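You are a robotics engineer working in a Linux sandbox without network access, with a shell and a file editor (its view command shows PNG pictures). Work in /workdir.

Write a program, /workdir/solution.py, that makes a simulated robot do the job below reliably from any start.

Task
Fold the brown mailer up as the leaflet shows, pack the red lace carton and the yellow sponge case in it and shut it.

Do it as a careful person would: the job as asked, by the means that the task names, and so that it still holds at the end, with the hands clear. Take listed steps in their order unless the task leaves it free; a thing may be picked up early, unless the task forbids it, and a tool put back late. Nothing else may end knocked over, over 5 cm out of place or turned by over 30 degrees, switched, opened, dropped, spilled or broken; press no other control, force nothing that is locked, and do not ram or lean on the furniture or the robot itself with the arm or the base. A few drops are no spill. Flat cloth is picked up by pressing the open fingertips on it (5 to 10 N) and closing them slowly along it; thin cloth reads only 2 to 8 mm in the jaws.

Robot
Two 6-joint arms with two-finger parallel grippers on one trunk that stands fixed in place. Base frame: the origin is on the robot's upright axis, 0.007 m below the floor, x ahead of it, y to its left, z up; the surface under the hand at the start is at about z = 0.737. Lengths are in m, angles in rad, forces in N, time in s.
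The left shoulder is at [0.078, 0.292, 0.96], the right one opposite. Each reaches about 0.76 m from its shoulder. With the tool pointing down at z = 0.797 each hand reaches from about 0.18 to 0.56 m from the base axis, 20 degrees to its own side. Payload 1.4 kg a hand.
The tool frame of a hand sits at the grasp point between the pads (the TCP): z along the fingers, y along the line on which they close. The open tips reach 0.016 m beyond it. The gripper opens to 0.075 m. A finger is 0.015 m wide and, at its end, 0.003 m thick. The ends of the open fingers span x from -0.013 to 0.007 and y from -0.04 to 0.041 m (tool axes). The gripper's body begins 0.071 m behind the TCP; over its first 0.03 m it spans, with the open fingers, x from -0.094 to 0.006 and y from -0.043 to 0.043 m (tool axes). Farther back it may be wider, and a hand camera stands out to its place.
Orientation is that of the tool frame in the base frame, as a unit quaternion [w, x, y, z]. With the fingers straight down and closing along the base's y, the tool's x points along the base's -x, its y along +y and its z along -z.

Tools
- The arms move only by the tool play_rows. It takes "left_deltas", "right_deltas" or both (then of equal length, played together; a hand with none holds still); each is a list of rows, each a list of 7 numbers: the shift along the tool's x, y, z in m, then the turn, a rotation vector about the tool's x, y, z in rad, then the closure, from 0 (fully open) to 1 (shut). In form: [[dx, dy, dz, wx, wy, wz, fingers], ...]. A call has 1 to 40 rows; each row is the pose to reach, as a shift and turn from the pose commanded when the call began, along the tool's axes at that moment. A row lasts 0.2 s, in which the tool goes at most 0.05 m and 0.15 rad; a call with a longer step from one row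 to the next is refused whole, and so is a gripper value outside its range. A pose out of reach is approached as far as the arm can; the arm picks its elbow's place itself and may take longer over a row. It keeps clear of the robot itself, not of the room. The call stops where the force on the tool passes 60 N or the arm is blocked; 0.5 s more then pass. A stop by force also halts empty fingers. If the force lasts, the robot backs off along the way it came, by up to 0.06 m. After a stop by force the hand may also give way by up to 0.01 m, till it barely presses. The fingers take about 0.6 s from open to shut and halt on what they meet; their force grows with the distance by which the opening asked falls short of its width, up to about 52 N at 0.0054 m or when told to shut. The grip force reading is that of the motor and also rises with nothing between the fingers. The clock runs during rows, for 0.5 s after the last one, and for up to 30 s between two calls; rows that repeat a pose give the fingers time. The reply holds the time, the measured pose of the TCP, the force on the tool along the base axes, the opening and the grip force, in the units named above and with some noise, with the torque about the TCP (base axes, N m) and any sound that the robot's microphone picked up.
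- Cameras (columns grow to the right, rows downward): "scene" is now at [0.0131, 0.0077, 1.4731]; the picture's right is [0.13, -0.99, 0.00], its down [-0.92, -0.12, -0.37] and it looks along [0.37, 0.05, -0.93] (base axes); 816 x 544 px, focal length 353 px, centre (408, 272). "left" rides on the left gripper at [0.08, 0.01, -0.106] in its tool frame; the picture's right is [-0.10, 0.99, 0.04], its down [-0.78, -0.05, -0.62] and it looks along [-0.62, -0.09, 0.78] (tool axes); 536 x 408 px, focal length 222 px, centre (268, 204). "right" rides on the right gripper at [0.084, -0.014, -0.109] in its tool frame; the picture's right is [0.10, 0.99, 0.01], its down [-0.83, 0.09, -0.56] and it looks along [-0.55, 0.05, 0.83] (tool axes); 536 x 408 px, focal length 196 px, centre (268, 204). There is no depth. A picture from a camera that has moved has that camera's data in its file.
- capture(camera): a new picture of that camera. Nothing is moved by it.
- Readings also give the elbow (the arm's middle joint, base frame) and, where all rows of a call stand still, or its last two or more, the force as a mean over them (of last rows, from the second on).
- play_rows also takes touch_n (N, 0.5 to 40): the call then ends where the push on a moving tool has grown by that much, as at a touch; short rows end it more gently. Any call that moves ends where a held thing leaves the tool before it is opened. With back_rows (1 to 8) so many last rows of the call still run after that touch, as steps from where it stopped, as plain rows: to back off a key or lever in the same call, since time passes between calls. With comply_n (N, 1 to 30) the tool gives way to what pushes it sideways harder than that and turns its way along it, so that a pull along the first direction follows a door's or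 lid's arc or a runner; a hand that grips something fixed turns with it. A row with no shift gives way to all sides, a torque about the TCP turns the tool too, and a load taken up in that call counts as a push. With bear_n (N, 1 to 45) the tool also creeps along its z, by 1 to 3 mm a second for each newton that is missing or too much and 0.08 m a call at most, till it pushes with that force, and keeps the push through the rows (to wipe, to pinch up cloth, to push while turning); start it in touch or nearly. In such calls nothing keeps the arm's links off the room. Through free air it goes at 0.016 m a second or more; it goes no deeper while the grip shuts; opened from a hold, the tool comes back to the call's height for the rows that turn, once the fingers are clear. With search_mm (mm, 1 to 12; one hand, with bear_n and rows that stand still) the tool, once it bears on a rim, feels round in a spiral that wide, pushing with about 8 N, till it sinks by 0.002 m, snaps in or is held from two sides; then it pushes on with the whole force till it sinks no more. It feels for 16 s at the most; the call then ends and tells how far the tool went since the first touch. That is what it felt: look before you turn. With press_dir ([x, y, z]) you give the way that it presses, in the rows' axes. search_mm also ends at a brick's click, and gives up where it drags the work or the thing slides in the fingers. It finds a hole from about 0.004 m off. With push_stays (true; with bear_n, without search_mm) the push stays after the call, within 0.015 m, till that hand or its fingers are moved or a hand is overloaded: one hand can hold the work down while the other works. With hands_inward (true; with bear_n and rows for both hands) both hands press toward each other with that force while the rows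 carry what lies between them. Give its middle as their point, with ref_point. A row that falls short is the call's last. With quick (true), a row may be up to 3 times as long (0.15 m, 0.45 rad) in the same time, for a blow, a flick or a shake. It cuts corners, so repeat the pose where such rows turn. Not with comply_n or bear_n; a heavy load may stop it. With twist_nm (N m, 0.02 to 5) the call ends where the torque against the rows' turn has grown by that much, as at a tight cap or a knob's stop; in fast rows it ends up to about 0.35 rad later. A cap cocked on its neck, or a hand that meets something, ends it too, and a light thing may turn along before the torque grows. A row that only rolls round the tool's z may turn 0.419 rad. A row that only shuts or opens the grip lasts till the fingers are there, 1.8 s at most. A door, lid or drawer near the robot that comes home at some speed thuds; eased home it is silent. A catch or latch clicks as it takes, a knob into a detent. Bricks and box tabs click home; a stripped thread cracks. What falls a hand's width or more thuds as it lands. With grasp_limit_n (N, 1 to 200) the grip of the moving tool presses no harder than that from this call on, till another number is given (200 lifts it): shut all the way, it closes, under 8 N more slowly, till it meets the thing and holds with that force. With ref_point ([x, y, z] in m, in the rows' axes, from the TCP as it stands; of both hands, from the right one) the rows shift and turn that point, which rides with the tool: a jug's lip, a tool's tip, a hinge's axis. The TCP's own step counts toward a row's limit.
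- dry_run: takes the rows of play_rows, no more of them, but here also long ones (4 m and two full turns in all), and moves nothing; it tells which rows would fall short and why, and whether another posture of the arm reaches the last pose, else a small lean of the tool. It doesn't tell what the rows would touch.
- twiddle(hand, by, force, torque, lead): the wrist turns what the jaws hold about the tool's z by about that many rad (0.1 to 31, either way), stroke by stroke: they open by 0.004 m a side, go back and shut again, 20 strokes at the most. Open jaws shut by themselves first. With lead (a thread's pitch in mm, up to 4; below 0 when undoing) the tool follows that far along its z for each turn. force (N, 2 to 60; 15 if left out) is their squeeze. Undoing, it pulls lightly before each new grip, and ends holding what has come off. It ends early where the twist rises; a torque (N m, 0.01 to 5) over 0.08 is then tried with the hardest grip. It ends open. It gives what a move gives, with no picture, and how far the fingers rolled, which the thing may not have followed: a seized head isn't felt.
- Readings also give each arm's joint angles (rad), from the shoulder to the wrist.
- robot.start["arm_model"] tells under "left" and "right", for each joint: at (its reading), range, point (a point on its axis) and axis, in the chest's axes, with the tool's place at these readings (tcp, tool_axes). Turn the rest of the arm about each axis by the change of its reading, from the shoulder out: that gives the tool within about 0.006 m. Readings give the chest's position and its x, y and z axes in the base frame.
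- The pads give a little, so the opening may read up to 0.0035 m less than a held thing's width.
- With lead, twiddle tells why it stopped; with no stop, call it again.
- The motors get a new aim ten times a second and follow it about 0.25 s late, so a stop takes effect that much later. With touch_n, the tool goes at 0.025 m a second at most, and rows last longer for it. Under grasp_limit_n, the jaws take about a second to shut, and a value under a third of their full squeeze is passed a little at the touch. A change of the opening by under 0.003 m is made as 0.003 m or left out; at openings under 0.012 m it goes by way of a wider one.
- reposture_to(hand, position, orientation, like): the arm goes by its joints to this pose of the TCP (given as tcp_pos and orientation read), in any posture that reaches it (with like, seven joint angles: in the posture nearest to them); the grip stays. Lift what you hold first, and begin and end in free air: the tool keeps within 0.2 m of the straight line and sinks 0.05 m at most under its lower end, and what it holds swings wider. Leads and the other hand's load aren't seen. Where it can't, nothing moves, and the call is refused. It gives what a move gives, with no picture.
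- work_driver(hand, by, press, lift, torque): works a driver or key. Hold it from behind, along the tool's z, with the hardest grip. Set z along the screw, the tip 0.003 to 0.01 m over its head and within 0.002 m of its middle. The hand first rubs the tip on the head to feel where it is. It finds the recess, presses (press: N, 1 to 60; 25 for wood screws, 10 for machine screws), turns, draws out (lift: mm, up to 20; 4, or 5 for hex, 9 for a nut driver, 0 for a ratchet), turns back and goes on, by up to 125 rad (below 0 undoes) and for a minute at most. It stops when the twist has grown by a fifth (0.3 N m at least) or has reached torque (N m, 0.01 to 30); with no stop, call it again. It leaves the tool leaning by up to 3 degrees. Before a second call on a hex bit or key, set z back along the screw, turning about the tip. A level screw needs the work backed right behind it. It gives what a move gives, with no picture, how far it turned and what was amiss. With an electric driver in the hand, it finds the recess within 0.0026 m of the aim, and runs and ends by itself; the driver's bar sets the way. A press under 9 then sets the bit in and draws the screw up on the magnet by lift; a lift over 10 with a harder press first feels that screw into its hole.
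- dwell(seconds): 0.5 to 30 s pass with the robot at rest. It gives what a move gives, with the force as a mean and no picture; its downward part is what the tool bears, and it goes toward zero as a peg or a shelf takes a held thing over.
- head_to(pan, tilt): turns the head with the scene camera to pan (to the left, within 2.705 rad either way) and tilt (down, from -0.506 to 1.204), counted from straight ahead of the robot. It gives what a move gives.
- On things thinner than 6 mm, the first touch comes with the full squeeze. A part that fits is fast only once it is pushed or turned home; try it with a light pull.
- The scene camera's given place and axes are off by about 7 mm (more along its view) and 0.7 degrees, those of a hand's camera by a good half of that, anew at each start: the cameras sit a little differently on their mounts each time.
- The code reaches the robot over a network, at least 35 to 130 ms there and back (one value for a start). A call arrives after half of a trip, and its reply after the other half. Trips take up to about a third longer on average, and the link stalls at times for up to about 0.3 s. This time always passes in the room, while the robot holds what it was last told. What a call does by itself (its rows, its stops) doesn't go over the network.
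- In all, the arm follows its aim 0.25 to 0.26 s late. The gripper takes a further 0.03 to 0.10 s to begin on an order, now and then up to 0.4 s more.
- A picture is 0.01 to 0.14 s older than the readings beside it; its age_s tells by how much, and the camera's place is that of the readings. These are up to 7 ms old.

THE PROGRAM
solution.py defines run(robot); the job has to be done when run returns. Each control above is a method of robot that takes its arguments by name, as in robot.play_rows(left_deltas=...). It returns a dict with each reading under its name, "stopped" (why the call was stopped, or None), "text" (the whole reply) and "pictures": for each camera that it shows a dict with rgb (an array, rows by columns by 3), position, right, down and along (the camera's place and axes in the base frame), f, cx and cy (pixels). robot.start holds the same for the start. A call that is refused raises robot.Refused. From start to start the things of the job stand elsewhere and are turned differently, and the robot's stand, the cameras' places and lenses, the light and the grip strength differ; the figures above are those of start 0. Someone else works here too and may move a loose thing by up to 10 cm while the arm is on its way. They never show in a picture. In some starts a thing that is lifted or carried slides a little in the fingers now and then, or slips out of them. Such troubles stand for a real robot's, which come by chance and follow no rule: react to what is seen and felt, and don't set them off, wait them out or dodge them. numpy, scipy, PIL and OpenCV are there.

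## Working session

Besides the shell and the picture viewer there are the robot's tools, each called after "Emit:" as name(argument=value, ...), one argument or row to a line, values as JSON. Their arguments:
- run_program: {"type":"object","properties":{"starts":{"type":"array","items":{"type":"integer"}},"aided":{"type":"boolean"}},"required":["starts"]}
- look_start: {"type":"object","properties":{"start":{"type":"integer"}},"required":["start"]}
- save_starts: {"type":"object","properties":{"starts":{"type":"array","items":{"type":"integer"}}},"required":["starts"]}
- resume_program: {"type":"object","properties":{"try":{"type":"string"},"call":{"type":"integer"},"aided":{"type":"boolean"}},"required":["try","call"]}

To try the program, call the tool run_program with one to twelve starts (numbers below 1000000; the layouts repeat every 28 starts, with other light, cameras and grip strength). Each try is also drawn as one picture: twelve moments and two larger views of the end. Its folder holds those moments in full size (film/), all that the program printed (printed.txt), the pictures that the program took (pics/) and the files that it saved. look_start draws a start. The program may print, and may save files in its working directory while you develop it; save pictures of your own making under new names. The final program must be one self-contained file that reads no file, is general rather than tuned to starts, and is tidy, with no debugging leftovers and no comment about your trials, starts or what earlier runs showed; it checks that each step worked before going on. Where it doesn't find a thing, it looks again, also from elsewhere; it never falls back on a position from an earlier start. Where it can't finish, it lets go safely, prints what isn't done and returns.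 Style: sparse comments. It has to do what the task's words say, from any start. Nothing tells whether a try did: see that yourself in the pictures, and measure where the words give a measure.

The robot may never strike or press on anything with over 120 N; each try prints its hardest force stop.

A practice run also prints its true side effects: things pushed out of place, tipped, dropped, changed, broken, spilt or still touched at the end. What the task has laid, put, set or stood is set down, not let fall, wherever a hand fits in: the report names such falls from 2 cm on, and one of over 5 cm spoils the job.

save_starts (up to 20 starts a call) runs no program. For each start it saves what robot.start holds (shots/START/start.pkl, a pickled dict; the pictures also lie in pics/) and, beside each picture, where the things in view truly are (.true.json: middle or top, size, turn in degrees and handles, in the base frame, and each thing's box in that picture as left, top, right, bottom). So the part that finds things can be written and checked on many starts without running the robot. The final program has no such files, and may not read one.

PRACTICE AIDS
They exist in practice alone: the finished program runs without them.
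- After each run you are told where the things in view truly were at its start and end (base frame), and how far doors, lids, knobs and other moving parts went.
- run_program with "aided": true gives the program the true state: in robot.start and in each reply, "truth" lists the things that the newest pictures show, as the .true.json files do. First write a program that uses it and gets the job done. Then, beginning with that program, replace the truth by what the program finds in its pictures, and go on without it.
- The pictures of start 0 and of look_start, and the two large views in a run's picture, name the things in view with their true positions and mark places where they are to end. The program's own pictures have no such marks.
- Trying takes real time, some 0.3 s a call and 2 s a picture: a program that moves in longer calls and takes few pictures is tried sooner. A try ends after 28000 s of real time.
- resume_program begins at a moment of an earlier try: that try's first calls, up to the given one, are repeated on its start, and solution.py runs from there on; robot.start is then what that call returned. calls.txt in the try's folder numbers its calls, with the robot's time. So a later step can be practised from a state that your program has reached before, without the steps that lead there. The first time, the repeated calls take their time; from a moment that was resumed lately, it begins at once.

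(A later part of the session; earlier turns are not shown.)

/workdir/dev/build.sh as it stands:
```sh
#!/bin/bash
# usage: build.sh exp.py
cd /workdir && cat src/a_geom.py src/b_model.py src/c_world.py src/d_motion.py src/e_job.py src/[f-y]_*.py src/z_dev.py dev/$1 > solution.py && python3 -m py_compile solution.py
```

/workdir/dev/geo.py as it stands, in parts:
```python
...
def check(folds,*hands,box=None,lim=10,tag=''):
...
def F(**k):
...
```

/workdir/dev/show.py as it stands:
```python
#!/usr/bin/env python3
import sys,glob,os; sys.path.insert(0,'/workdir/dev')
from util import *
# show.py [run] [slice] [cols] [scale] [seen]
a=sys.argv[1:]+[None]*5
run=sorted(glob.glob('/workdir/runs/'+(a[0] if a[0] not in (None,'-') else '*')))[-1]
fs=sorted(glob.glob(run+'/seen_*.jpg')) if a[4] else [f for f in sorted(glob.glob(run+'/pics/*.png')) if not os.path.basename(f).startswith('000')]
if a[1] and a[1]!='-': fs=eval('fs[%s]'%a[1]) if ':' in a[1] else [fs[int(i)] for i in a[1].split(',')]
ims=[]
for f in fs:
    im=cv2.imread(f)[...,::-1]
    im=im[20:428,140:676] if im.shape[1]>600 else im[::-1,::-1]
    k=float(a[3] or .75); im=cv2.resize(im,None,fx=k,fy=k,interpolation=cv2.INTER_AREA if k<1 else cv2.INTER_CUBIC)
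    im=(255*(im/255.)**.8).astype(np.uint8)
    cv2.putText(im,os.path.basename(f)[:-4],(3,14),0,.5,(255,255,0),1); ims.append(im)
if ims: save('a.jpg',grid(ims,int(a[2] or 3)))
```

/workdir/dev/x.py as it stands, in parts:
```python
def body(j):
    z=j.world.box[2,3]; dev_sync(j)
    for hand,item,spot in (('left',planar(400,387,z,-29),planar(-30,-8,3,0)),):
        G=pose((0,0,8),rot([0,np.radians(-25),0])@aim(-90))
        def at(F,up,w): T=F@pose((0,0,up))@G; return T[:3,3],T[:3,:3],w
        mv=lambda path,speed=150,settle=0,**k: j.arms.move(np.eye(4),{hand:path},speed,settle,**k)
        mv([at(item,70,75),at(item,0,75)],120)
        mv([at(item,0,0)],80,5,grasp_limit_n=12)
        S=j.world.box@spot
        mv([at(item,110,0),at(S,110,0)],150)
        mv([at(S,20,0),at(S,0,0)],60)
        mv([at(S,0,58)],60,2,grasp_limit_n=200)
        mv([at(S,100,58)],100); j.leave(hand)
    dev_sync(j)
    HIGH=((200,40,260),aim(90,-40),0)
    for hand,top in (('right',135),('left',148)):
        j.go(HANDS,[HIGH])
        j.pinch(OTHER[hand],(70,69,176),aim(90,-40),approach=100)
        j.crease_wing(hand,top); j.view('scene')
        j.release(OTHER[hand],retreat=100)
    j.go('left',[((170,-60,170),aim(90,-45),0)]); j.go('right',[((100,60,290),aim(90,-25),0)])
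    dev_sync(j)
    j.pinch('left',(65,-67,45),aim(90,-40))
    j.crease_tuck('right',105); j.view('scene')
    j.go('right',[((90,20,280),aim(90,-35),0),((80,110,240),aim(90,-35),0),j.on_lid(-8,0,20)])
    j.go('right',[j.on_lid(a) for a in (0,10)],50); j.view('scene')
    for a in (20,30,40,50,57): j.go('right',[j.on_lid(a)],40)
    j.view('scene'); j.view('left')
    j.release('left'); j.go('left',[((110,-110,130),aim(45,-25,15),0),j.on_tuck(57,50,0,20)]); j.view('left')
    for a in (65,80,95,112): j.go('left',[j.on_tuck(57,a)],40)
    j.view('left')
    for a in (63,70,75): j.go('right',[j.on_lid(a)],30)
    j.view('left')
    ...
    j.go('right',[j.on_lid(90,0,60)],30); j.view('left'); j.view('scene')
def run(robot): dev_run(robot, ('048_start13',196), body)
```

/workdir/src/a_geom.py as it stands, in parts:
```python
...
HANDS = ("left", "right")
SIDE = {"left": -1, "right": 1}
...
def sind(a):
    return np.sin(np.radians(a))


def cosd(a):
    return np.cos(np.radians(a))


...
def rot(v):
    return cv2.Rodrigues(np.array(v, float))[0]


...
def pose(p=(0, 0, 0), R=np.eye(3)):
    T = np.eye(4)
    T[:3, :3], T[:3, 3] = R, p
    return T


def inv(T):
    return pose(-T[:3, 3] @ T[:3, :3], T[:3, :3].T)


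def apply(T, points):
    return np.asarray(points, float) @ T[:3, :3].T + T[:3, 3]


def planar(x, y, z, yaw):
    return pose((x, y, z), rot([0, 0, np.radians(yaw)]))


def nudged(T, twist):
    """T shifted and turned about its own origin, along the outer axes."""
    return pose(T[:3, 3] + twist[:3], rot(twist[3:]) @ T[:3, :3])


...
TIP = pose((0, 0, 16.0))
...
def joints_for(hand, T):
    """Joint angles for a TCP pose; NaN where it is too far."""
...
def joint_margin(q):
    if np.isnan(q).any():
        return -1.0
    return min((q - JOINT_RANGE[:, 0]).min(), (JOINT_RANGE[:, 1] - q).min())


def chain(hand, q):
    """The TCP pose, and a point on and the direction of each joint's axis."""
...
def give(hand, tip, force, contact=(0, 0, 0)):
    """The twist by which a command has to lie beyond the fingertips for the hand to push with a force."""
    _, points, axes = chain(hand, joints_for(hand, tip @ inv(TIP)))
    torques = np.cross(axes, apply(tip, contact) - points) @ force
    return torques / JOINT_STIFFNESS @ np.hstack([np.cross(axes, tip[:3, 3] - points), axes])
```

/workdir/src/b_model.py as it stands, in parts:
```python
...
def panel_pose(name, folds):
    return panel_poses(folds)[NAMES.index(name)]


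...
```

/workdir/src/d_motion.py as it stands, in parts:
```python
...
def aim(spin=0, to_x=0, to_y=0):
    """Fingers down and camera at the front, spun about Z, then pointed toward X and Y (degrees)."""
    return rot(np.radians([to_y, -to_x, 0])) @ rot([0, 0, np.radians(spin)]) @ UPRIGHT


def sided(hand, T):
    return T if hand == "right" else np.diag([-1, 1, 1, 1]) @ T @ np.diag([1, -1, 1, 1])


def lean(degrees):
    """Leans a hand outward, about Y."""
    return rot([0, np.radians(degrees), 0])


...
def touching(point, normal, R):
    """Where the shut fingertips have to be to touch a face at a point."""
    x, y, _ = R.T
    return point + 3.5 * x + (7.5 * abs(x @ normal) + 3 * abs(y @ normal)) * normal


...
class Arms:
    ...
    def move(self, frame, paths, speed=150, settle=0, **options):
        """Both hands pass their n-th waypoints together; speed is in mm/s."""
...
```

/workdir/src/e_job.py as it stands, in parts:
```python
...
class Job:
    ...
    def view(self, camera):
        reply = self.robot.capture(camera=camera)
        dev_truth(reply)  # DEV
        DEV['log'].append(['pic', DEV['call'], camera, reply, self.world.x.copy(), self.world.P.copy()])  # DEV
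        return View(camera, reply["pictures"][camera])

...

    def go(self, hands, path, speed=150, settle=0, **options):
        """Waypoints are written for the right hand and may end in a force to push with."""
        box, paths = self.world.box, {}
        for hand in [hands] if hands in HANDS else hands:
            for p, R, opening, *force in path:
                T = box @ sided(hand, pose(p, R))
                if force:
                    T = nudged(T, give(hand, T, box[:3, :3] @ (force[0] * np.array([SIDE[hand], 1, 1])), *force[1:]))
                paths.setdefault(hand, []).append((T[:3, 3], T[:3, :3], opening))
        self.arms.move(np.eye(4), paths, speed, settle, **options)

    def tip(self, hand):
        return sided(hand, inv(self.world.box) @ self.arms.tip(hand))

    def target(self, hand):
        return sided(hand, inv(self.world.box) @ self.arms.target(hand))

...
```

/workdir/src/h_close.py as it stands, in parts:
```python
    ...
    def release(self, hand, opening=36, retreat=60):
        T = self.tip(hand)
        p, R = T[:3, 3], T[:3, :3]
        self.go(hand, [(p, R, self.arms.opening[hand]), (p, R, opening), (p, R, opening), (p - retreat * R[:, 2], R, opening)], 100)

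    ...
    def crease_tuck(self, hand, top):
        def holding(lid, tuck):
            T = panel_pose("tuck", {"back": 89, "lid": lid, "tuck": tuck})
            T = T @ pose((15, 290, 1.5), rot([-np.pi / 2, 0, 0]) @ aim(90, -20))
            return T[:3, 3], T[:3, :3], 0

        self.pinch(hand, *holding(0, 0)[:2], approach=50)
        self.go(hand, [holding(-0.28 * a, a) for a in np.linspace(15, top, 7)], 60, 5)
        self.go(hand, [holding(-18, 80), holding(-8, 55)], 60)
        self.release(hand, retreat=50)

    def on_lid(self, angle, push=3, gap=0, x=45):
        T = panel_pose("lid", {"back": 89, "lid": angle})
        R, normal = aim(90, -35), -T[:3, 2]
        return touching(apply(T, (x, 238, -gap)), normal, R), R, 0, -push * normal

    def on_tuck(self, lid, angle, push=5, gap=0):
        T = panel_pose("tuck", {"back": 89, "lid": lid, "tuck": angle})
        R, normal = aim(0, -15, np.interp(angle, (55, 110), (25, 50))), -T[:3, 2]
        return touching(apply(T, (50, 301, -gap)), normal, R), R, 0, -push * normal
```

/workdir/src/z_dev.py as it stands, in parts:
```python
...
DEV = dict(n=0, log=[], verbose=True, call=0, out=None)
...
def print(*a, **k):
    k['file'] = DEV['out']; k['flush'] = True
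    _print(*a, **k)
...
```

```bash
cd /workdir; cat > /tmp/t.py <<'E'
import sys; sys.path.insert(0,'/workdir/dev')
from geo import *
def finger(angle, radius=45, gap=1.5):
    R = rot([0, 0, -np.radians(min(angle, 90))]) @ aim(90, -40)
    R = lean(np.interp(angle, (30, 90, 145), (0, 15, 20))) @ R
    normal = np.array([sind(angle), cosd(angle), 0])
    point = (97, 68, 150) + radius * np.array([cosd(angle), -sind(angle), 0]) + gap * normal
    return touching(point, normal, R), R
def holding(lid, tuck,x=15,l=20):
    T = panel_pose("tuck", {"back": 89, "lid": lid, "tuck": tuck})
    T = T @ pose((x, 290, 1.5), rot([-np.pi / 2, 0, 0]) @ aim(90, -l))
    return T[:3, 3], T[:3, :3]
def tab(tag,p,R):
    print('%-22s'%tag,' | '.join(' '.join('%5.2f'%joint_margin(joints_for('right',planar(x,y,732,-90)@pose(p,R)@inv(TIP))) for y in (-40,0,40)) for x in (350,380,410,440)))
for l in (40,55): tab('deep %d'%l,(70,69,176),aim(90,-l)); tab('deep appr',np.array((70,69,176))-100*aim(90,-l)[:,2],aim(90,-l))
for a in (0,45,90,145): tab('wing %d'%a,*finger(a,gap=22 if a==0 else 0))
for x,l in ((15,20),(60,40),(75,55)):
  for a in ((0,0),(15,0),(-14,50),(-29,105),(-10,105),(0,105),(-8,55)): tab('tuck %d %d %s'%(x,l,a),*holding(*a,x,l))
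for a in (-8,20,57,90): tab('lid %d'%a,*Job.on_lid(None,a)[:2])
for a in (50,80,112): tab('ontuck %d'%a,*Job.on_tuck(None,57,a)[:2])
E
python3 /tmp/t.py
```

```text
deep 40                 0.68  0.74  0.79 |  0.61  0.67  0.71 |  0.53  0.59  0.62 |  0.43  0.48  0.50
deep appr               0.24  0.33  0.41 |  0.18  0.27  0.34 |  0.10  0.18  0.24 | -0.03  0.04  0.09
deep 55                 0.60  0.63  0.67 |  0.60  0.62  0.66 |  0.59  0.62  0.65 |  0.57  0.61  0.64
deep appr               0.25  0.42  0.59 |  0.20  0.37  0.53 |  0.14  0.30  0.45 |  0.04  0.20  0.35
wing 0                  0.57  0.66  0.74 |  0.51  0.59  0.66 |  0.42  0.50  0.56 |  0.31  0.39  0.44
wing 45                 0.70  0.72  0.78 |  0.81  0.84  0.89 |  0.93  0.96  1.01 |  1.07  1.09  1.14
wing 90                 0.60  0.68  0.78 |  0.69  0.77  0.87 |  0.80  0.87  0.97 |  0.91  0.98  1.08
wing 145                0.67  0.75  0.86 |  0.77  0.85  0.96 |  0.88  0.96  1.06 |  0.99  1.07  1.18
tuck 15 20 (0, 0)       0.24  0.19  0.09 |  0.13  0.03 -1.00 | -0.17 -1.00 -1.00 | -1.00 -1.00 -1.00
tuck 15 20 (15, 0)      0.68  0.66  0.63 |  0.65  0.63  0.58 |  0.61  0.58  0.52 |  0.55  0.51  0.44
tuck 15 20 (-14, 50)    1.05  1.11  1.08 |  1.01  1.07  1.06 |  0.97  1.03  0.98 |  0.94  1.00  0.84
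tuck 15 20 (-29, 105)   0.50  0.57  0.66 |  0.53  0.60  0.68 |  0.57  0.64  0.71 |  0.62  0.67  0.69
tuck 15 20 (-10, 105)  -0.33 -0.21 -0.10 | -0.25 -0.15 -0.05 | -0.18 -0.08  0.01 | -0.10 -0.02  0.07
tuck 15 20 (0, 105)    -0.73 -0.61 -0.48 | -0.64 -0.52 -0.41 | -0.55 -0.44 -0.34 | -0.46 -0.36 -0.26
tuck 15 20 (-8, 55)     0.87  1.00  1.13 |  0.96  1.03  1.08 |  0.94  1.00  1.04 |  0.91  0.96  1.01
tuck 60 40 (0, 0)       0.48  0.54  0.59 |  0.41  0.47  0.50 |  0.32  0.37  0.39 |  0.19  0.22  0.12
tuck 60 40 (15, 0)      0.90  0.96  1.00 |  0.87  0.93  0.97 |  0.83  0.88  0.92 |  0.78  0.83  0.86
tuck 60 40 (-14, 50)    0.85  0.91  0.99 |  0.82  0.90  0.97 |  0.80  0.87  0.94 |  0.77  0.85  0.92
tuck 60 40 (-29, 105)   0.28  0.32  0.36 |  0.34  0.37  0.41 |  0.40  0.43  0.47 |  0.46  0.49  0.53
tuck 60 40 (-10, 105)  -0.56 -0.44 -0.32 | -0.43 -0.34 -0.24 | -0.32 -0.25 -0.16 | -0.22 -0.16 -0.08
tuck 60 40 (0, 105)    -0.96 -0.81 -0.67 | -0.82 -0.70 -0.57 | -0.68 -0.59 -0.48 | -0.57 -0.48 -0.39
tuck 60 40 (-8, 55)     0.60  0.67  0.75 |  0.70  0.76  0.85 |  0.77  0.84  0.90 |  0.75  0.81  0.87
tuck 75 55 (0, 0)       0.58  0.62  0.66 |  0.52  0.62  0.65 |  0.44  0.57  0.64 |  0.34  0.46  0.56
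tuck 75 55 (15, 0)      0.65  0.72  0.80 |  0.64  0.71  0.77 |  0.64  0.69  0.75 |  0.63  0.68  0.74
tuck 75 55 (-14, 50)    0.71  0.80  0.84 |  0.70  0.78  0.87 |  0.69  0.76  0.84 |  0.68  0.75  0.82
tuck 75 55 (-29, 105)   0.25  0.24  0.26 |  0.32  0.31  0.33 |  0.39  0.38  0.40 |  0.46  0.45  0.47
tuck 75 55 (-10, 105)  -0.53 -0.46 -0.36 | -0.40 -0.34 -0.26 | -0.28 -0.23 -0.17 | -0.18 -0.14 -0.08
tuck 75 55 (0, 105)    -0.93 -0.81 -0.69 | -0.77 -0.68 -0.57 | -0.63 -0.55 -0.47 | -0.51 -0.44 -0.37
tuck 75 55 (-8, 55)     0.55  0.57  0.63 |  0.66  0.68  0.73 |  0.68  0.77  0.84 |  0.67  0.75  0.82
lid -8                  0.64  0.67  0.69 |  0.56  0.58  0.59 |  0.46  0.48  0.46 |  0.32  0.26 -0.01
lid 20                  0.75  0.80  0.82 |  0.70  0.73  0.75 |  0.63  0.66  0.67 |  0.54  0.57  0.57
lid 57                  0.92  0.99  1.08 |  0.95  0.99  1.02 |  0.89  0.93  0.95 |  0.83  0.86  0.88
lid 90                  0.72  0.79  0.89 |  0.84  0.91  1.01 |  0.97  1.02  1.05 |  0.97  1.01  1.04
ontuck 50               0.59  0.70  0.82 |  0.67  0.77  0.89 |  0.75  0.85  0.97 |  0.85  0.95  1.07
ontuck 80               0.41  0.53  0.67 |  0.48  0.59  0.73 |  0.56  0.67  0.79 |  0.65  0.75  0.88
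ontuck 112              0.25  0.38  0.53 |  0.31  0.44  0.58 |  0.39  0.51  0.64 |  0.47  0.59  0.72
```

```bash
cd /workdir; sed -i 's/HIGH=.*/HIGH=((190,20,205),aim(90,-50),0)/; s/(70,69,176),aim(90,-40),approach=100/(64,69,180),aim(90,-52),approach=75/; s/retreat=100/retreat=75/; s/((100,60,290),aim(90,-25),0)/((130,50,230),aim(90,-45),0)/; s/((90,20,280),aim(90,-35),0),((80,110,240),aim(90,-35),0)/((130,40,235),aim(90,-45),0),((120,110,205),aim(90,-45),0)/' dev/x.py
sed -i 's/pose((15, 290, 1.5), rot(\[-np.pi \/ 2, 0, 0\]) @ aim(90, -20))/pose((60, 288, 1.5), rot([-np.pi \/ 2, 0, 0]) @ aim(90, -42))/; s/aim(90, -35), -T/aim(90, -40), -T/' src/h_close.py; dev/build.sh x.py; python3 dev/fake.py
cat >> /tmp/t.py <<'E'
print()
B=('left',(64,69,180),aim(90,-52),3)
for a in (0,45,90,120,150): check(F(back=89,front=89,Bfe=90,Bbe=90,Bside=(90,90,90),Rwing=a,Lwing=85),('right',*finger(a),0),B,tag='w%d'%a)
B=('left',(65,-67,45),aim(90,-40),3)
for l,t in ((0,0),(-14,50),(-29,105)): check(F(back=89,front=89,Bfe=90,Bbe=90,Bside=(90,90,90),Bwing=85,lid=l,tuck=t),('right',*holding(l,t,60,42),3),B,tag='t%d'%t)
for l in (0,40,57): check(F(back=89,front=89,Bfe=90,Bbe=90,Bside=(90,90,90),Bwing=85,lid=l,tuck=55),('right',*Job.on_lid(None,l)[:2],0),B,tag='l%d'%l)
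for l,t in ((57,55),(57,80),(57,112),(75,105)): check(F(back=89,front=89,Bfe=90,Bbe=90,Bside=(90,90,90),Bwing=85,lid=l,tuck=t),('right',*Job.on_lid(None,l)[:2],0),('left',*Job.on_tuck(None,57,t+7*(l>60))[:2],0),tag='c%d'%t)
E
python3 /tmp/t.py | sed -n '/^$/,$p'
```

```text
call 252 {'left cam': 8}
call 253 {'left cam': 2}
call 254 {'left cam': 8}
call 260 {'left cam': -14}
call 261 {'left cam': -14}
call 262 {'left cam': -14}
call 263 {'left cam': -14}
call 264 {'left cam': -14}
fake ok, 129 s

w0 R jm0.62 f+1/Rwing=-1@18 f-1/Rwing=2@15 L jm0.68 f+1/lid=-1@30 f+1/tuck=-1@60 f+1/Lwing=10@30 f-1/lid=1@0 f-1/tuck=1@24 f-1/Lwing=10@30 hands 178
w45 R jm0.88 f+1/Rwing=-1@18 f-1/Rwing=2@0 L jm0.68 f+1/lid=-1@30 f+1/tuck=-1@60 f+1/Lwing=10@30 f-1/lid=1@0 f-1/tuck=1@24 f-1/Lwing=10@30 hands 160
w90 R jm0.80 f+1/Rwing=-0@6 f-1/Rwing=3@0 L jm0.68 f+1/lid=-1@30 f+1/tuck=-1@60 f+1/Lwing=10@30 f-1/lid=1@0 f-1/tuck=1@24 f-1/Lwing=10@30 hands 152
w120 R jm0.83 f+1/Rwing=1@0 f-1/Rwing=3@0 L jm0.68 f+1/lid=-1@30 f+1/tuck=-1@60 f+1/Lwing=10@30 f-1/lid=1@0 f-1/tuck=1@24 f-1/Lwing=10@30 hands 134
w150 R jm0.89 f+1/tuck=9@66 f+1/Rwing=1@0 f-1/Rwing=2@0 L jm0.68 f+1/lid=-1@30 f+1/tuck=-1@60 f+1/Lwing=10@30 f-1/lid=1@0 f-1/tuck=1@24 f-1/Lwing=10@30 hands 120
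t0 R jm0.47 f+1/tuck=0@33 f-1/tuck=-0@33 L jm0.73 f+1/front=0@0 f+1/Ltop=10@39 f+1/Linner=10@39 f-1/front=-1@30 hands 147
t50 R jm0.88 f+1/tuck=0@33 f-1/tuck=-0@33 L jm0.73 f+1/front=0@0 f+1/Ltop=10@39 f+1/Linner=10@39 f-1/front=-1@30 hands 145
t105 R jm0.38 f+1/tuck=-0@33 f+1/Rwing=5@51 f-1/tuck=0@33 L jm0.73 f+1/front=0@0 f+1/Ltop=10@39 f+1/Linner=10@39 f-1/front=-1@30 hands 85
l0 R jm0.67 f+1/lid=-1@36 f+1/tuck=-1@45 f-1/lid=3@24 f-1/tuck=3@24 L jm0.73 f+1/front=0@0 f+1/Ltop=10@39 f+1/Linner=10@39 f-1/front=-1@30 hands 127
l40 R jm0.92 f+1/lid=0@0 f+1/tuck=8@27 f-1/lid=2@0 L jm0.73 f+1/front=0@0 f+1/tuck=-1@81 f+1/Lwing=1@75 f+1/Ltop=10@39 f+1/Linner=10@39 f-1/front=-1@30 f-1/tuck=-1@81 body/lid=8@99 body/tuck=-1@105 body/Lwing=-1@93 wrist/tuck=7@117 hands 88
l57 R jm0.94 f+1/lid=-0@0 f-1/lid=2@0 L jm0.73 f+1/front=0@0 f+1/lid=-1@81 f+1/tuck=-1@81 f+1/Lwing=0@51 f+1/Ltop=10@39 f+1/Linner=10@39 f-1/front=-1@30 f-1/tuck=-1@78 body/lid=-1@87 body/tuck=-1@87 body/Lwing=-1@87 hands 79
c55 R jm0.94 f+1/lid=-0@0 f-1/lid=2@0 L jm0.79 CAM178 f+1/tuck=0@0 f-1/tuck=1@0 hands 52
c80 R jm0.94 f+1/lid=-0@0 f-1/lid=2@0 L jm0.62 CAM175 f+1/tuck=0@0 f-1/tuck=1@0 hands 55
c112 R jm0.94 f+1/lid=-0@0 f-1/lid=2@0 L jm0.46 CAM185 f+1/tuck=0@0 f-1/tuck=0@0 hands 61
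c105 R jm0.94 f+1/lid=0@0 f-1/lid=1@0 L jm0.46 CAM185 f+1/lid=-1@6 f+1/tuck=-1@6 f-1/lid=-1@3 f-1/tuck=-1@3 hands 56
```

```bash
cd /workdir; python3 - <<'E'
p='src/h_close.py'; s=open(p).read()
i=s.index('    def on_lid')
s=s[:i]+'''    def on_lid(self, angle, push=10, gap=0, x=-10, radius=40):
        T = panel_pose("lid", {"back": 89, "lid": angle})
        R, normal = aim(90, -40), -T[:3, 2]
        return touching(apply(T, (x, 129.5 + radius, -gap)), normal, R), R, 0, -push * normal

    def on_tuck(self, lid, angle, push=4, gap=0, radius=25):
        T = panel_pose("tuck", {"back": 89, "lid": lid, "tuck": angle})
        R, normal = rot([np.radians(np.interp(lid + angle, (110, 180), (0, 22))), 0, 0]) @ aim(90, -40), -T[:3, 2]
        return touching(apply(T, (25, 259.2 + radius, -gap)), normal, R), R, 0, -push * normal
'''
s=s.replace("holding(-18, 80), holding(-8, 55)","holding(-10, 75), holding(10, 55)")
open(p,'w').write(s)
p='dev/x.py'; s=open(p).read()
i=s.index("    j.go('right',[((130,40,235)"); k=s.index("def run")
s=s[:i]+'''    j.go('right',[((120,20,260),aim(90,-45,15),0),j.on_tuck(0,55,0,25)]); j.view('scene')
    j.go('right',[j.on_tuck(a,60) for a in (0,12,22)],40); j.view('scene')
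    j.release('left',retreat=90)
    for a in (32,42,52): j.go('right',[j.on_tuck(a,65)],40)
    j.view('scene'); j.view('left')
    j.go('left',[((160,30,150),aim(90,-40),0),j.on_lid(52,0,30,100),j.on_lid(52,0,15)]); j.go('left',[j.on_lid(52,8)],30)
    for a,f in ((80,5),(95,7),(112,8)): j.go('right',[j.on_tuck(52,a,f,0,35)],40)
    j.view('right')
    for a in (58,64,70): j.go_both({'right':[j.on_tuck(a,112,8,0,35)],'left':[j.on_lid(a,12)]},30)
    j.view('right')
    j.go('right',[j.on_tuck(70,100,0,20,10),j.on_lid(70,0,25,40,140),j.on_lid(72,0,15,40,110)],60)
    j.go('right',[j.on_lid(78,5,0,40,110)],30)
    j.go('left',[j.on_lid(75,0,40,100)],60)
    j.go('right',[j.on_lid(90,5,0,40,110)],30)
    j.go('right',[j.on_lid(90,15,0,40,110)],30,30)
    j.go('right',[j.on_lid(90,0,60,40,110)],30); j.view('left'); j.view('scene')
'''+s[k:]
open(p,'w').write(s)
p='src/e_job.py'; s=open(p).read()
i=s.index("    def go("); k=s.index("    def tip(")
s=s[:i]+'''    def go(self, hands, path, speed=150, settle=0, **options):
        self.go_both({h: path for h in ([hands] if hands in HANDS else hands)}, speed, settle, **options)

    def go_both(self, paths, speed=150, settle=0, **options):
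        """Waypoints are written for the right hand and may end in a force to push with."""
        box, tracks = self.world.box, {}
        for hand, path in paths.items():
            for p, R, opening, *push in path:
                T = box @ sided(hand, pose(p, R))
                if push:
                    force = box[:3, :3] @ (push[0] * np.array([SIDE[hand], 1, 1]))
                    T = nudged(T, give(hand, T, force, *push[1:]))
                tracks.setdefault(hand, []).append((T[:3, 3], T[:3, :3], opening))
        self.arms.move(np.eye(4), tracks, speed, settle, **options)

'''+s[k:]
open(p,'w').write(s)
E
sed -i '/^for l in (0,40,57)/,$d; /^for a in (-8,20/d; /^for a in (50,80,112)/d' /tmp/t.py; cat >> /tmp/t.py <<'E'
G=lambda l,t:F(back=89,front=89,Bfe=90,Bbe=90,Bside=(90,90,90),Bwing=85,lid=l,tuck=t)
for l in (0,22): check(G(l,60),('right',*Job.on_tuck(None,l,60)[:2],0),B,tag='l%d'%l)
for l,t in ((52,65),(52,112),(70,112)): check(G(l,t),('left',*Job.on_lid(None,l)[:2],0),('right',*Job.on_tuck(None,l,t,0,0,35)[:2],0),tag='c%d'%t)
check(G(75,100),('left',*Job.on_lid(None,72)[:2],0),('right',*Job.on_lid(None,75,0,0,40,110)[:2],0))
E
dev/build.sh x.py; python3 dev/fake.py; python3 /tmp/t.py | sed -n '/^l0/,$p'
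```

```text
call 248 {'hands': 3}
call 249 {'hands': 0}
call 250 {'hands': 2}
call 251 {'hands': 5}
call 252 {'hands': 2}
call 254 {'hands': 2}
call 255 {'hands': 3}
call 256 {'hands': 4}
call 258 {'hands': -9}
call 259 {'hands': -14}
call 260 {'hands': -12}
fake ok, 133 s
l0 R jm0.60 f+1/tuck=0@0 f-1/tuck=2@0 L jm0.73 f+1/front=0@0 f+1/Ltop=10@39 f+1/Linner=10@39 f-1/front=-1@30 hands 110
l22 R jm0.80 f+1/tuck=0@0 f-1/tuck=0@0 L jm0.73 f+1/front=0@0 f+1/Ltop=10@39 f+1/Linner=10@39 f-1/front=-1@30 body/tuck=-1@117 body/Lwing=2@99 hands 75
c65 L jm0.95 f+1/lid=2@0 f-1/lid=-0@0 R jm0.90 f+1/tuck=1@0 f-1/tuck=0@0 hands 31
c112 L jm0.95 f+1/lid=2@0 f-1/lid=-0@0 R jm0.70 f+1/tuck=2@0 f-1/lid=9@45 f-1/tuck=0@0 hands 36
c112 L jm0.96 f+1/lid=1@0 f-1/lid=-0@0 R jm0.55 f+1/front=8@0 f+1/tuck=3@0 f-1/lid=1@48 f-1/tuck=0@0 hands 50
 L jm0.96 f+1/lid=3@0 f-1/lid=2@0 R jm0.95 f+1/lid=0@0 f-1/lid=1@0 hands 3
```

```bash
cd /workdir; sed -i 's/(110, 180), (0, 22)/(110, 180), (0, 28)/' src/h_close.py
sed -i "s/(65,-67,45),aim(90,-40)/(68,-67,49),aim(90,-48)/; s/for a in (0,12,22)/for a in (0,8,15)/; s/for a in (32,42,52)/for a in (25,35,44,52)/; s/,40,110)/,65,120)/g; s/,25,40,140)/,25,65,145)/" dev/x.py; dev/build.sh x.py; python3 dev/fake.py
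```

```text
call 249 {'hands': 4}
call 250 {'hands': 1}
call 251 {'hands': 4}
call 252 {'hands': 9}
call 253 {'hands': 8}
call 255 {'hands': 9}
call 260 {'hands': 3}
fake ok, 134 s
```

Emit:
resume_program(
  try="048_start13",
  call=196,
  aided=true,
)

```text
start 13: the program ran to its end; ended at 562 s after 70 calls; force stops 1, the hardest at 61 N; side effects: lace carton broken; picture: runs/049_start13/film.png
truly, at the start (base frame, m): brown mailer middle [0.386, 0.013, 0.733], turned -95.0 degrees; red lace carton middle [0.41, 0.41, 0.741], turned 165.0 degrees; brown mailer inside top [0.39, 0.013, 0.735], turned -95.0 degrees; yellow sponge case middle [0.406, -0.316, 0.741], turned -24.0 degrees; brown mailer right front ear middle [0.278, -0.113, 0.733], turned to -0.0 degrees (shut 90.0, open 0.0); brown mailer left wall top middle [0.402, 0.187, 0.733], turned to 0.0 degrees (shut 90.0, open 0.0); brown mailer left outer wall middle [0.399, 0.152, 0.733], turned to 0.0 degrees (shut 90.0, open 0.0); brown mailer left front ear middle [0.302, 0.156, 0.733], turned to -0.0 degrees (shut 90.0, open 0.0); brown mailer right outer wall middle [0.374, -0.126, 0.733], turned to 0.0 degrees (shut 90.0, open 0.0); brown mailer left inner wall middle [0.405, 0.221, 0.733], turned to 0.0 degrees (shut 90.0, open 0.0); brown mailer right wall top middle [0.371, -0.161, 0.733], turned to 0.0 degrees (shut 90.0, open 0.0); brown mailer right inner wall middle [0.368, -0.195, 0.733], turned to 0.0 degrees (shut 90.0, open 0.0); brown mailer front wall middle [0.289, 0.022, 0.733], turned to 0.0 degrees (shut 90.0, open 0.0); brown mailer left back ear middle [0.495, 0.139, 0.733], turned to 0.0 degrees (shut 90.0, open 0.0); brown mailer right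 back ear middle [0.471, -0.13, 0.733], turned to 0.0 degrees (shut 90.0, open 0.0); brown mailer back wall middle [0.484, 0.004, 0.733], turned to -0.0 degrees (shut 90.0, open 0.0)
truly, at the end (base frame, m): brown mailer middle [0.402, -0.114, 0.733], turned -106.0 degrees; red lace carton middle [0.416, -0.076, 0.744], turned 77.0 degrees; brown mailer inside top [0.406, -0.115, 0.735], turned -106.0 degrees; yellow sponge case middle [0.397, -0.163, 0.744], turned -22.0 degrees; brown mailer tuck flap middle [0.426, -0.121, 0.936], turned to 61.5 degrees (shut 90.0, open 0.0); brown mailer front wall middle [0.338, -0.096, 0.765], turned to 90.4 degrees (shut 90.0, open 0.0); brown mailer left lid wing middle [0.462, -0.029, 0.86], turned to 89.0 degrees (shut 90.0, open 0.0); brown mailer left wall top middle [0.43, -0.013, 0.796], turned to 90.8 degrees (shut 90.0, open 0.0); brown mailer lid middle [0.458, -0.13, 0.861], turned to 5.9 degrees (shut 90.0, open 0.0); brown mailer left front ear middle [0.395, -0.003, 0.763], turned to 89.6 degrees (shut 90.0, open 0.0); brown mailer left inner wall middle [0.429, -0.016, 0.765], turned to 88.6 degrees (shut 90.0, open 0.0); brown mailer left outer wall middle [0.431, -0.009, 0.765], turned to 89.6 degrees (shut 90.0, open 0.0); brown mailer left back ear middle [0.465, -0.022, 0.763], turned to 89.6 degrees (shut 90.0, open 0.0); brown mailer right lid wing middle [0.409, -0.225, 0.86], turned to 70.4 degrees (shut 90.0, open 0.0); brown mailer right wall top middle [0.374, -0.215, 0.796], turned to 88.9 degrees (shut 90.0, open 0.0); brown mailer back wall middle [0.466, -0.132, 0.765], turned to 90.7 degrees (shut 90.0, open 0.0)
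truly, parts that move: brown mailer right front ear turns from 90 (shut) to 0 (open) degrees: -0 at the start, -0 to 89.8 on the way, 89.6 at the end; brown mailer left wall top turns from 90 (shut) to 0 (open) degrees: 0 at the start, 0 to 91.4 on the way, 90.8 at the end; brown mailer left outer wall turns from 90 (shut) to 0 (open) degrees: 0 at the start, 0 to 90.4 on the way, 89.6 at the end; brown mailer left front ear turns from 90 (shut) to 0 (open) degrees: -0 at the start, -0 to 90 on the way, 89.6 at the end; brown mailer right outer wall turns from 90 (shut) to 0 (open) degrees: 0 at the start, 0 to 90.3 on the way, 89.6 at the end; brown mailer left inner wall turns from 90 (shut) to 0 (open) degrees: 0 at the start, 0 to 89.5 on the way, 88.6 at the end; brown mailer right wall top turns from 90 (shut) to 0 (open) degrees: 0 at the start, 0 to 90.5 on the way, 88.9 at the end; brown mailer right inner wall turns from 90 (shut) to 0 (open) degrees: 0 at the start, 0 to 90.5 on the way, 90.5 at the end
```

```bash
cd /workdir; dev/log | sed 's/ [LR]\(fe\|be\|outer\|top\|inner\)=[0-9]*//g'; python3 dev/show.py - -12: 4 .6
```

```text
/workdir/runs/049_start13
  TRUE [0.413, 0.008, 0.733] -94.0 tilt 0 lid=-1
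  TRUE [0.413, 0.008, 0.733] -94.0 tilt 0 lid=-1
  seen 1 scene 312 of 342 [409.8  10.2 734.4 -93.7] front=89 back=89 lid=-1
#199 t428 | L [-375,-34,8] e[1,0,0] F[0,0,4] w75 BOX[0.413,0.008,0.733] -94.0 0 
#200 t432 | L [-374,-34,8] e[2,0,0] F[0,0,0] w45 
#201 t436 | L [-30,-5,123] e[0,3,2] F[-3,-6,-1] w45 
#202 t438 | L [-27,-2,15] e[3,6,4] F[-1,-2,3] w45 BOX[0.413,0.008,0.734] -94.0 1 lid=-7 the left forearm leant on something, up to 21 N
#203 t440 | L [-29,-5,14] e[1,3,3] F[-2,-4,1] w58 BOX[0.413,0.008,0.737] -94.0 3 lid=-3 heard: crack
#204 t442 | L [-29,-4,110] e[1,4,-1] F[0,0,-3] w58 BOX[0.413,0.008,0.733] -94.0 0 lid=-1
#205 t445 | L [-210,1,111] e[0,1,1] F[-1,-4,-1] w0 
  TRUE [0.413, 0.008, 0.733] -94.0 tilt 0 lid=-1
  TRUE [0.413, 0.008, 0.733] -94.0 tilt 0 lid=-1
  seen 2 scene 319 of 341 [410.1  10.2 734.5 -93.6] front=89 back=89 lid=-1
#208 t449 | L [-190,21,207] e[0,1,2] F[2,-5,-1] w0 | R [191,19,207] e[1,-1,2] F[-2,-5,-1] w0 
#209 t451 | L [-63,71,182] e[1,2,2] F[0,5,1] w36 
#210 t453 | L [-64,71,182] e[0,2,2] F[0,-4,0] w2 lid=0
#211 t455 | R [145,90,152] e[0,-3,5] F[0,2,1] w0 
#212 t460 | l [-64,69,182] e[0,0,2] F[-1,3,2] w2 | R [98,17,151] e[6,-2,0] F[6,-4,0] w0 BOX[0.41,0.01,0.733] -95.0 0 Rwing=90
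#213 t466 | R [70,28,152] e[8,-6,-3] F[3,-4,0] w0 BOX[0.413,0.011,0.733] -94.0 0 Rwing=124
#214 t469 | R [174,3,150] e[2,-1,3] F[-2,5,-1] w0 Rwing=71
  TRUE [0.413, 0.011, 0.733] -94.0 tilt 0 back=89 Rwing=71
#216 t472 | L [-125,71,229] e[-2,2,1] F[1,-6,-3] w36 
#217 t474 | L [-190,22,205] e[0,2,0] F[-2,6,1] w0 | R [191,17,207] e[1,-3,2] F[-2,-6,-2] w0 
#218 t476 | R [64,67,184] e[0,-2,4] F[1,1,2] w36 
#219 t478 | R [64,67,184] e[0,-2,4] F[0,1,1] w2 BOX[0.412,0.011,0.733] -94.0 0 lid=1
#220 t480 | L [-143,94,148] e[2,1,0] F[0,3,0] w0 
#221 t485 | L [-98,20,149] e[-6,1,-2] F[-4,-3,1] w0 BOX[0.408,0.009,0.733] -93.0 0 Lwing=95
#222 t491 | L [-63,39,151] e[-5,-3,-4] F[-3,-4,0] w0 BOX[0.41,0.009,0.733] -94.0 0 Lwing=154
#223 t494 | L [-173,6,147] e[0,1,-1] F[1,0,2] w0 Lwing=89
  TRUE [0.41, 0.009, 0.733] -94.0 tilt 0 Lwing=89 Rwing=71
#225 t497 | R [125,64,230] e[1,-3,1] F[-1,-5,-3] w36 BOX[0.409,0.009,0.733] -94.0 0 
#226 t500 | L [-169,-59,170] e[1,1,0] F[1,0,-1] w0 
#227 t500 | R [130,49,232] e[0,-1,2] F[0,4,1] w0 
  TRUE [0.409, 0.009, 0.733] -94.0 tilt 0 Lwing=89 Rwing=71
  TRUE [0.409, 0.009, 0.733] -94.0 tilt 0 Lwing=89 Rwing=71
  seen 3 scene 275 of 311 [406.4  11.3 734.4 -93.3] front=89 back=90 Lwing=89 Rwing=71
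#230 t503 | L [-69,-65,51] e[-1,2,2] F[0,-3,3] w36 
#231 t505 | L [-69,-65,51] e[-1,2,2] F[0,-3,1] w3 BOX[0.41,0.009,0.734] -94.0 0 
#232 t506 | R [61,69,226] e[1,-1,3] F[0,0,2] w36 
#233 t508 | R [61,70,225] e[1,0,2] F[0,0,0] w2 tuck=-2
#234 t513 | l [-67,-64,52] e[1,3,3] F[0,0,2] w3 | R [57,103,188] e[-3,-2,4] F[3,-4,3] w2 BOX[0.414,0.01,0.735] -93.0 1 back=85 lid=-19 tuck=99
#235 t515 | l [-68,-66,51] e[0,1,2] F[0,0,1] w3 | R [61,21,208] e[1,0,3] F[-3,5,0] w2 BOX[0.409,0.009,0.735] -94.0 1 front=91 back=91 lid=4 tuck=57
#236 t517 | R [95,-13,227] e[1,-1,3] F[-3,2,-1] w36 BOX[0.409,0.009,0.734] -94.0 0 lid=-1 tuck=52
  TRUE [0.409, 0.009, 0.734] -94.0 tilt 0 front=90 back=91 lid=-1 tuck=52 Lwing=89 Rwing=71
#238 t520 | R [28,67,236] e[1,-2,3] F[4,-9,-3] w0 
  TRUE [0.409, 0.009, 0.734] -94.0 tilt 0 front=90 back=91 lid=-1 tuck=52 Lwing=89 Rwing=71
#240 t523 | R [29,15,202] e[-2,5,6] F[-1,5,1] w0 lid=13 tuck=54
  TRUE [0.409, 0.009, 0.734] -94.0 tilt 0 front=90 back=91 lid=13 tuck=54 Lwing=89 Rwing=71
#242 t526 | L [-134,-67,111] e[1,-1,0] F[0,0,-3] w37 BOX[0.409,0.009,0.733] -94.0 0 
#243 t527 | R [28,-6,188] e[-3,5,6] F[0,5,3] w0 lid=21 tuck=67
#244 t528 | R [28,-26,175] e[-4,5,7] F[-2,4,4] w0 tuck=85
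#245 t530 | R [31,-47,154] e[-1,-2,2] F[-1,3,1] w0 lid=5 tuck=52
#246 t531 | R [32,-58,138] e[0,-3,2] F[-2,5,0] w0 
  TRUE [0.409, 0.009, 0.733] -94.0 tilt 0 front=90 lid=5 tuck=52 Lwing=89 Rwing=70
  TRUE [0.409, 0.009, 0.733] -94.0 tilt 0 front=90 lid=5 tuck=52 Lwing=89 Rwing=70
#249 t534 | L [7,57,107] e[0,6,2] F[-5,-7,1] w0 BOX[0.406,-0.098,0.733] -107.0 0 lid=13 tuck=62
#250 t536 | L [4,27,86] e[2,5,3] F[-3,-1,1] w0 BOX[0.403,-0.11,0.733] -106.0 0 lid=17 tuck=68
#251 t537 | R [34,-60,127] e[1,-2,3] F[-4,4,-2] w0 BOX[0.403,-0.111,0.733] -106.0 0 
#252 t538 | R [34,-49,120] e[0,-3,1] F[-2,2,0] w0 
#253 t538 | R [32,-36,121] e[0,-3,3] F[1,-1,2] w0 BOX[0.403,-0.112,0.733] -106.0 0 
  TRUE [0.403, -0.112, 0.733] -106.0 tilt 0 front=90 back=91 lid=16 tuck=68 Lwing=89 Rwing=70
#255 t540 | L [1,15,77] e[2,2,2] F[-3,-4,2] w0 | R [31,-39,110] e[0,-3,3] F[0,1,1] w0 BOX[0.402,-0.112,0.733] -106.0 0 lid=19 tuck=74
#256 t541 | L [0,15,74] e[3,2,3] F[-1,7,2] w0 | R [30,-42,98] e[0,-4,2] F[0,1,3] w0 BOX[0.402,-0.113,0.733] -106.0 0 tuck=78
#257 t542 | L [0,16,72] e[3,2,4] F[-2,7,2] w0 | R [29,-41,87] e[0,-2,3] F[-1,1,0] w0 tuck=81
  TRUE [0.402, -0.113, 0.733] -106.0 tilt 0 front=90 back=91 lid=19 tuck=81 Lwing=89
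#259 t545 | l [-1,17,70] e[2,3,2] F[-1,0,2] w0 | R [68,-43,125] e[1,-4,3] F[2,-4,4] w0 BOX[0.402,-0.114,0.734] -106.0 0 lid=8
#260 t547 | R [67,-52,97] e[-6,2,7] F[0,-3,5] w0 BOX[0.402,-0.114,0.733] -106.0 0 lid=15 tuck=104
#261 t550 | L [-102,45,117] e[0,3,-2] F[1,1,-2] w0 
#262 t551 | R [71,-57,70] e[-2,-2,4] F[0,-1,2] w0 lid=6 tuck=62
#263 t558 | R [84,-64,60] e[0,-3,3] F[0,0,1] w0 
#264 t562 | R [68,-53,133] e[0,-2,2] F[-1,1,-2] w0 
  TRUE [0.402, -0.114, 0.733] -106.0 tilt 0 front=90 back=91 lid=6 tuck=62 Lwing=89
  TRUE [0.402, -0.114, 0.733] -106.0 tilt 0 front=90 back=91 lid=6 tuck=62 Lwing=89 Rwing=70
```

View /workdir/pics/a.jpg

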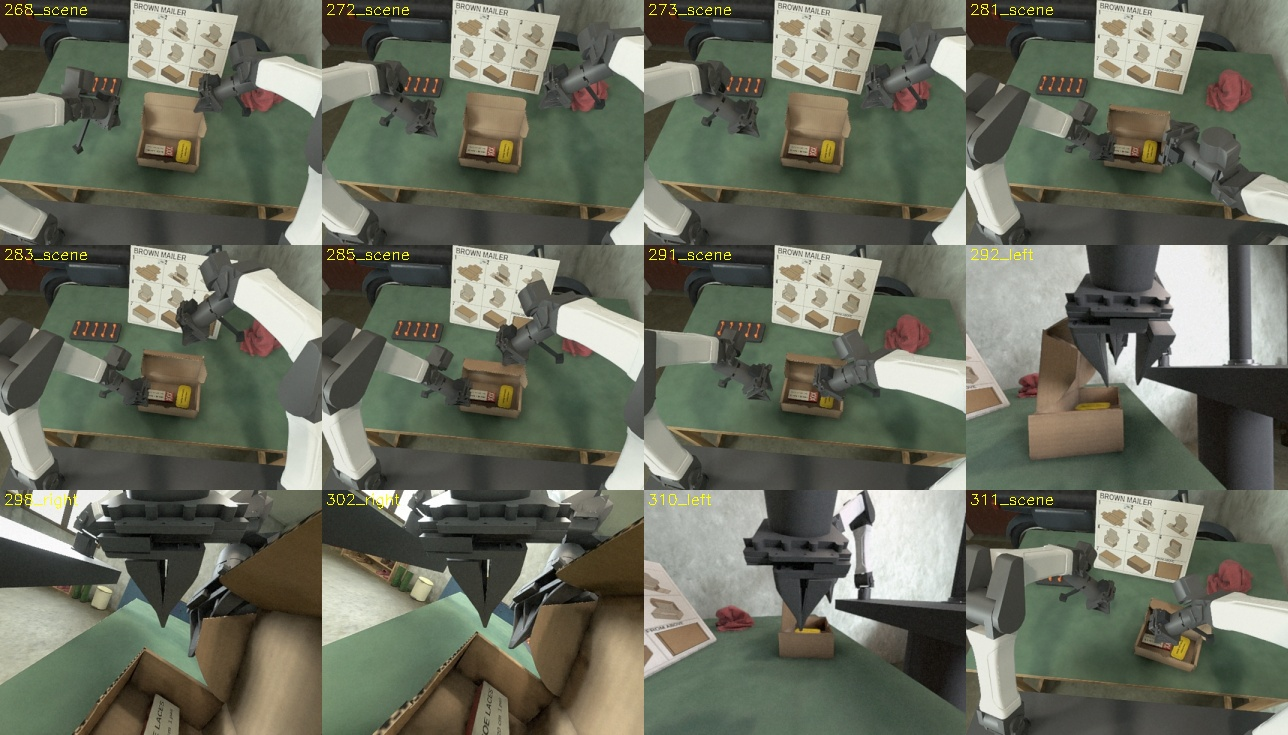

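```bash
cd /workdir; python3 - <<'E'
p='dev/x.py'; s=open(p).read()
i=s.index("    z=j.world.box"); k=s.index("    HIGH=")
s=s[:i]+s[k:]
s=s.replace("(('right',135),('left',148))","(('right',158),)").replace("('048_start13',196)","('049_start13',225)")
s=s.replace("    j.view('scene'); j.view('left')\n    j.go('left',[((160","    j.view('scene'); j.view('left'); assert DEV['f']['lid']>40\n    j.go('left',[((160")
open(p,'w').write(s)
p='dev/geo.py'; s=open(p).read()
s=s.replace("        cx,wx=","""        if not np.isnan(q).any():
            _,pts,ax=chain(h,q); a5=ax[4]*SIDE[h]; u=ax[3]; v5=np.cross(a5,u)
            W['motor']=apply(inv(box),[pts[4]+d*a5+33*(cosd(a)*u+sind(a)*v5) for d in range(0,101,10) for a in range(0,360,20)]); P['motor']=0*W['motor']-180
        cx,wx=""")
open(p,'w').write(s)
E
dev/build.sh x.py; python3 dev/fake.py
```

```text
[28,69,233] e[0,0,0] F[0,0,0] w2  
#249 t52 | R [31,9,197] e[0,0,0] F[0,0,0] w2  
#251 t54 | L [-135,-67,109] e[0,0,0] F[0,0,0] w36  
#252 t56 | R [32,-12,183] e[0,0,0] F[0,0,0] w2  
#253 t57 | R [32,-31,168] e[0,0,0] F[0,0,0] w2  
#254 t58 | R [32,-45,152] e[0,0,0] F[0,0,0] w2  
#255 t60 | R [32,-56,136] e[0,0,0] F[0,0,0] w2  
Traceback (most recent call last):
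  File "/workdir/solution.py", line 886, in dev_run
    body(job)
  File "/workdir/solution.py", line 923, in body
    j.view('scene'); j.view('left'); assert DEV['f']['lid']>40
AssertionError
```

Emit:
resume_program(
  try="049_start13",
  call=225,
  aided=true,
)

```text
start 13: the program ran to its end; ended at 588 s after 50 calls; force stops 0; side effects: lace carton broken; mailer flap is still touched; picture: runs/050_start13/film.png
truly, at the start (base frame, m): brown mailer middle [0.386, 0.013, 0.733], turned -95.0 degrees; red lace carton middle [0.41, 0.41, 0.741], turned 165.0 degrees; brown mailer inside top [0.39, 0.013, 0.735], turned -95.0 degrees; yellow sponge case middle [0.406, -0.316, 0.741], turned -24.0 degrees; brown mailer right front ear middle [0.278, -0.113, 0.733], turned to -0.0 degrees (shut 90.0, open 0.0); brown mailer left wall top middle [0.402, 0.187, 0.733], turned to 0.0 degrees (shut 90.0, open 0.0); brown mailer left outer wall middle [0.399, 0.152, 0.733], turned to 0.0 degrees (shut 90.0, open 0.0); brown mailer left front ear middle [0.302, 0.156, 0.733], turned to -0.0 degrees (shut 90.0, open 0.0); brown mailer right outer wall middle [0.374, -0.126, 0.733], turned to 0.0 degrees (shut 90.0, open 0.0); brown mailer left inner wall middle [0.405, 0.221, 0.733], turned to 0.0 degrees (shut 90.0, open 0.0); brown mailer right wall top middle [0.371, -0.161, 0.733], turned to 0.0 degrees (shut 90.0, open 0.0); brown mailer right inner wall middle [0.368, -0.195, 0.733], turned to 0.0 degrees (shut 90.0, open 0.0); brown mailer front wall middle [0.289, 0.022, 0.733], turned to 0.0 degrees (shut 90.0, open 0.0); brown mailer left back ear middle [0.495, 0.139, 0.733], turned to 0.0 degrees (shut 90.0, open 0.0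); brown mailer right back ear middle [0.471, -0.13, 0.733], turned to 0.0 degrees (shut 90.0, open 0.0); brown mailer back wall middle [0.484, 0.004, 0.733], turned to -0.0 degrees (shut 90.0, open 0.0)
truly, at the end (base frame, m): brown mailer middle [0.421, 0.009, 0.733], turned -90.0 degrees; red lace carton middle [0.417, 0.047, 0.744], turned 90.0 degrees; yellow sponge case middle [0.429, -0.048, 0.744], turned -3.0 degrees; brown mailer left lid wing middle [0.418, 0.107, 0.813], turned to 88.2 degrees (shut 90.0, open 0.0); brown mailer left wall top middle [0.422, 0.114, 0.796], turned to 91.1 degrees (shut 90.0, open 0.0); brown mailer tuck flap middle [0.352, 0.009, 0.859], turned to 51.1 degrees (shut 90.0, open 0.0); brown mailer right lid wing middle [0.418, -0.089, 0.813], turned to 88.4 degrees (shut 90.0, open 0.0); brown mailer left outer wall middle [0.422, 0.117, 0.765], turned to 89.6 degrees (shut 90.0, open 0.0); brown mailer left inner wall middle [0.422, 0.11, 0.765], turned to 88.3 degrees (shut 90.0, open 0.0); brown mailer right wall top middle [0.421, -0.096, 0.796], turned to 89.1 degrees (shut 90.0, open 0.0); brown mailer lid middle [0.432, 0.009, 0.832], turned to 55.3 degrees (shut 90.0, open 0.0); brown mailer right outer wall middle [0.421, -0.1, 0.765], turned to 89.6 degrees (shut 90.0, open 0.0); brown mailer front wall middle [0.355, 0.009, 0.765], turned to 90.1 degrees (shut 90.0, open 0.0); brown mailer back wall middle [0.487, 0.009, 0.765], turned to 91.2 degrees (shut 90.0, open 0.0); orange elastic lace middle [0.723, 0.282, 0.749]; lace holder middle [0.724, 0.366, 0.739], turned -91.0 degrees
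truly, parts that move: brown mailer right front ear turns from 90 (shut) to 0 (open) degrees: -0 at the start, -0 to 89.6 on the way, 89.6 at the end; brown mailer left wall top turns from 90 (shut) to 0 (open) degrees: 0 at the start, 0 to 91.2 on the way, 91.1 at the end; brown mailer left outer wall turns from 90 (shut) to 0 (open) degrees: 0 at the start, 0 to 89.6 on the way, 89.6 at the end; brown mailer left front ear turns from 90 (shut) to 0 (open) degrees: -0 at the start, -0 to -0 on the way, -0 at the end; brown mailer right outer wall turns from 90 (shut) to 0 (open) degrees: 0 at the start, 0 to 89.6 on the way, 89.6 at the end; brown mailer left inner wall turns from 90 (shut) to 0 (open) degrees: 0 at the start, 0 to 88.3 on the way, 88.3 at the end; brown mailer right wall top turns from 90 (shut) to 0 (open) degrees: 0 at the start, 0 to 89.2 on the way, 89.1 at the end; brown mailer right inner wall turns from 90 (shut) to 0 (open) degrees: 0 at the start, 0 to 90.2 on the way, 90.2 at the end
```

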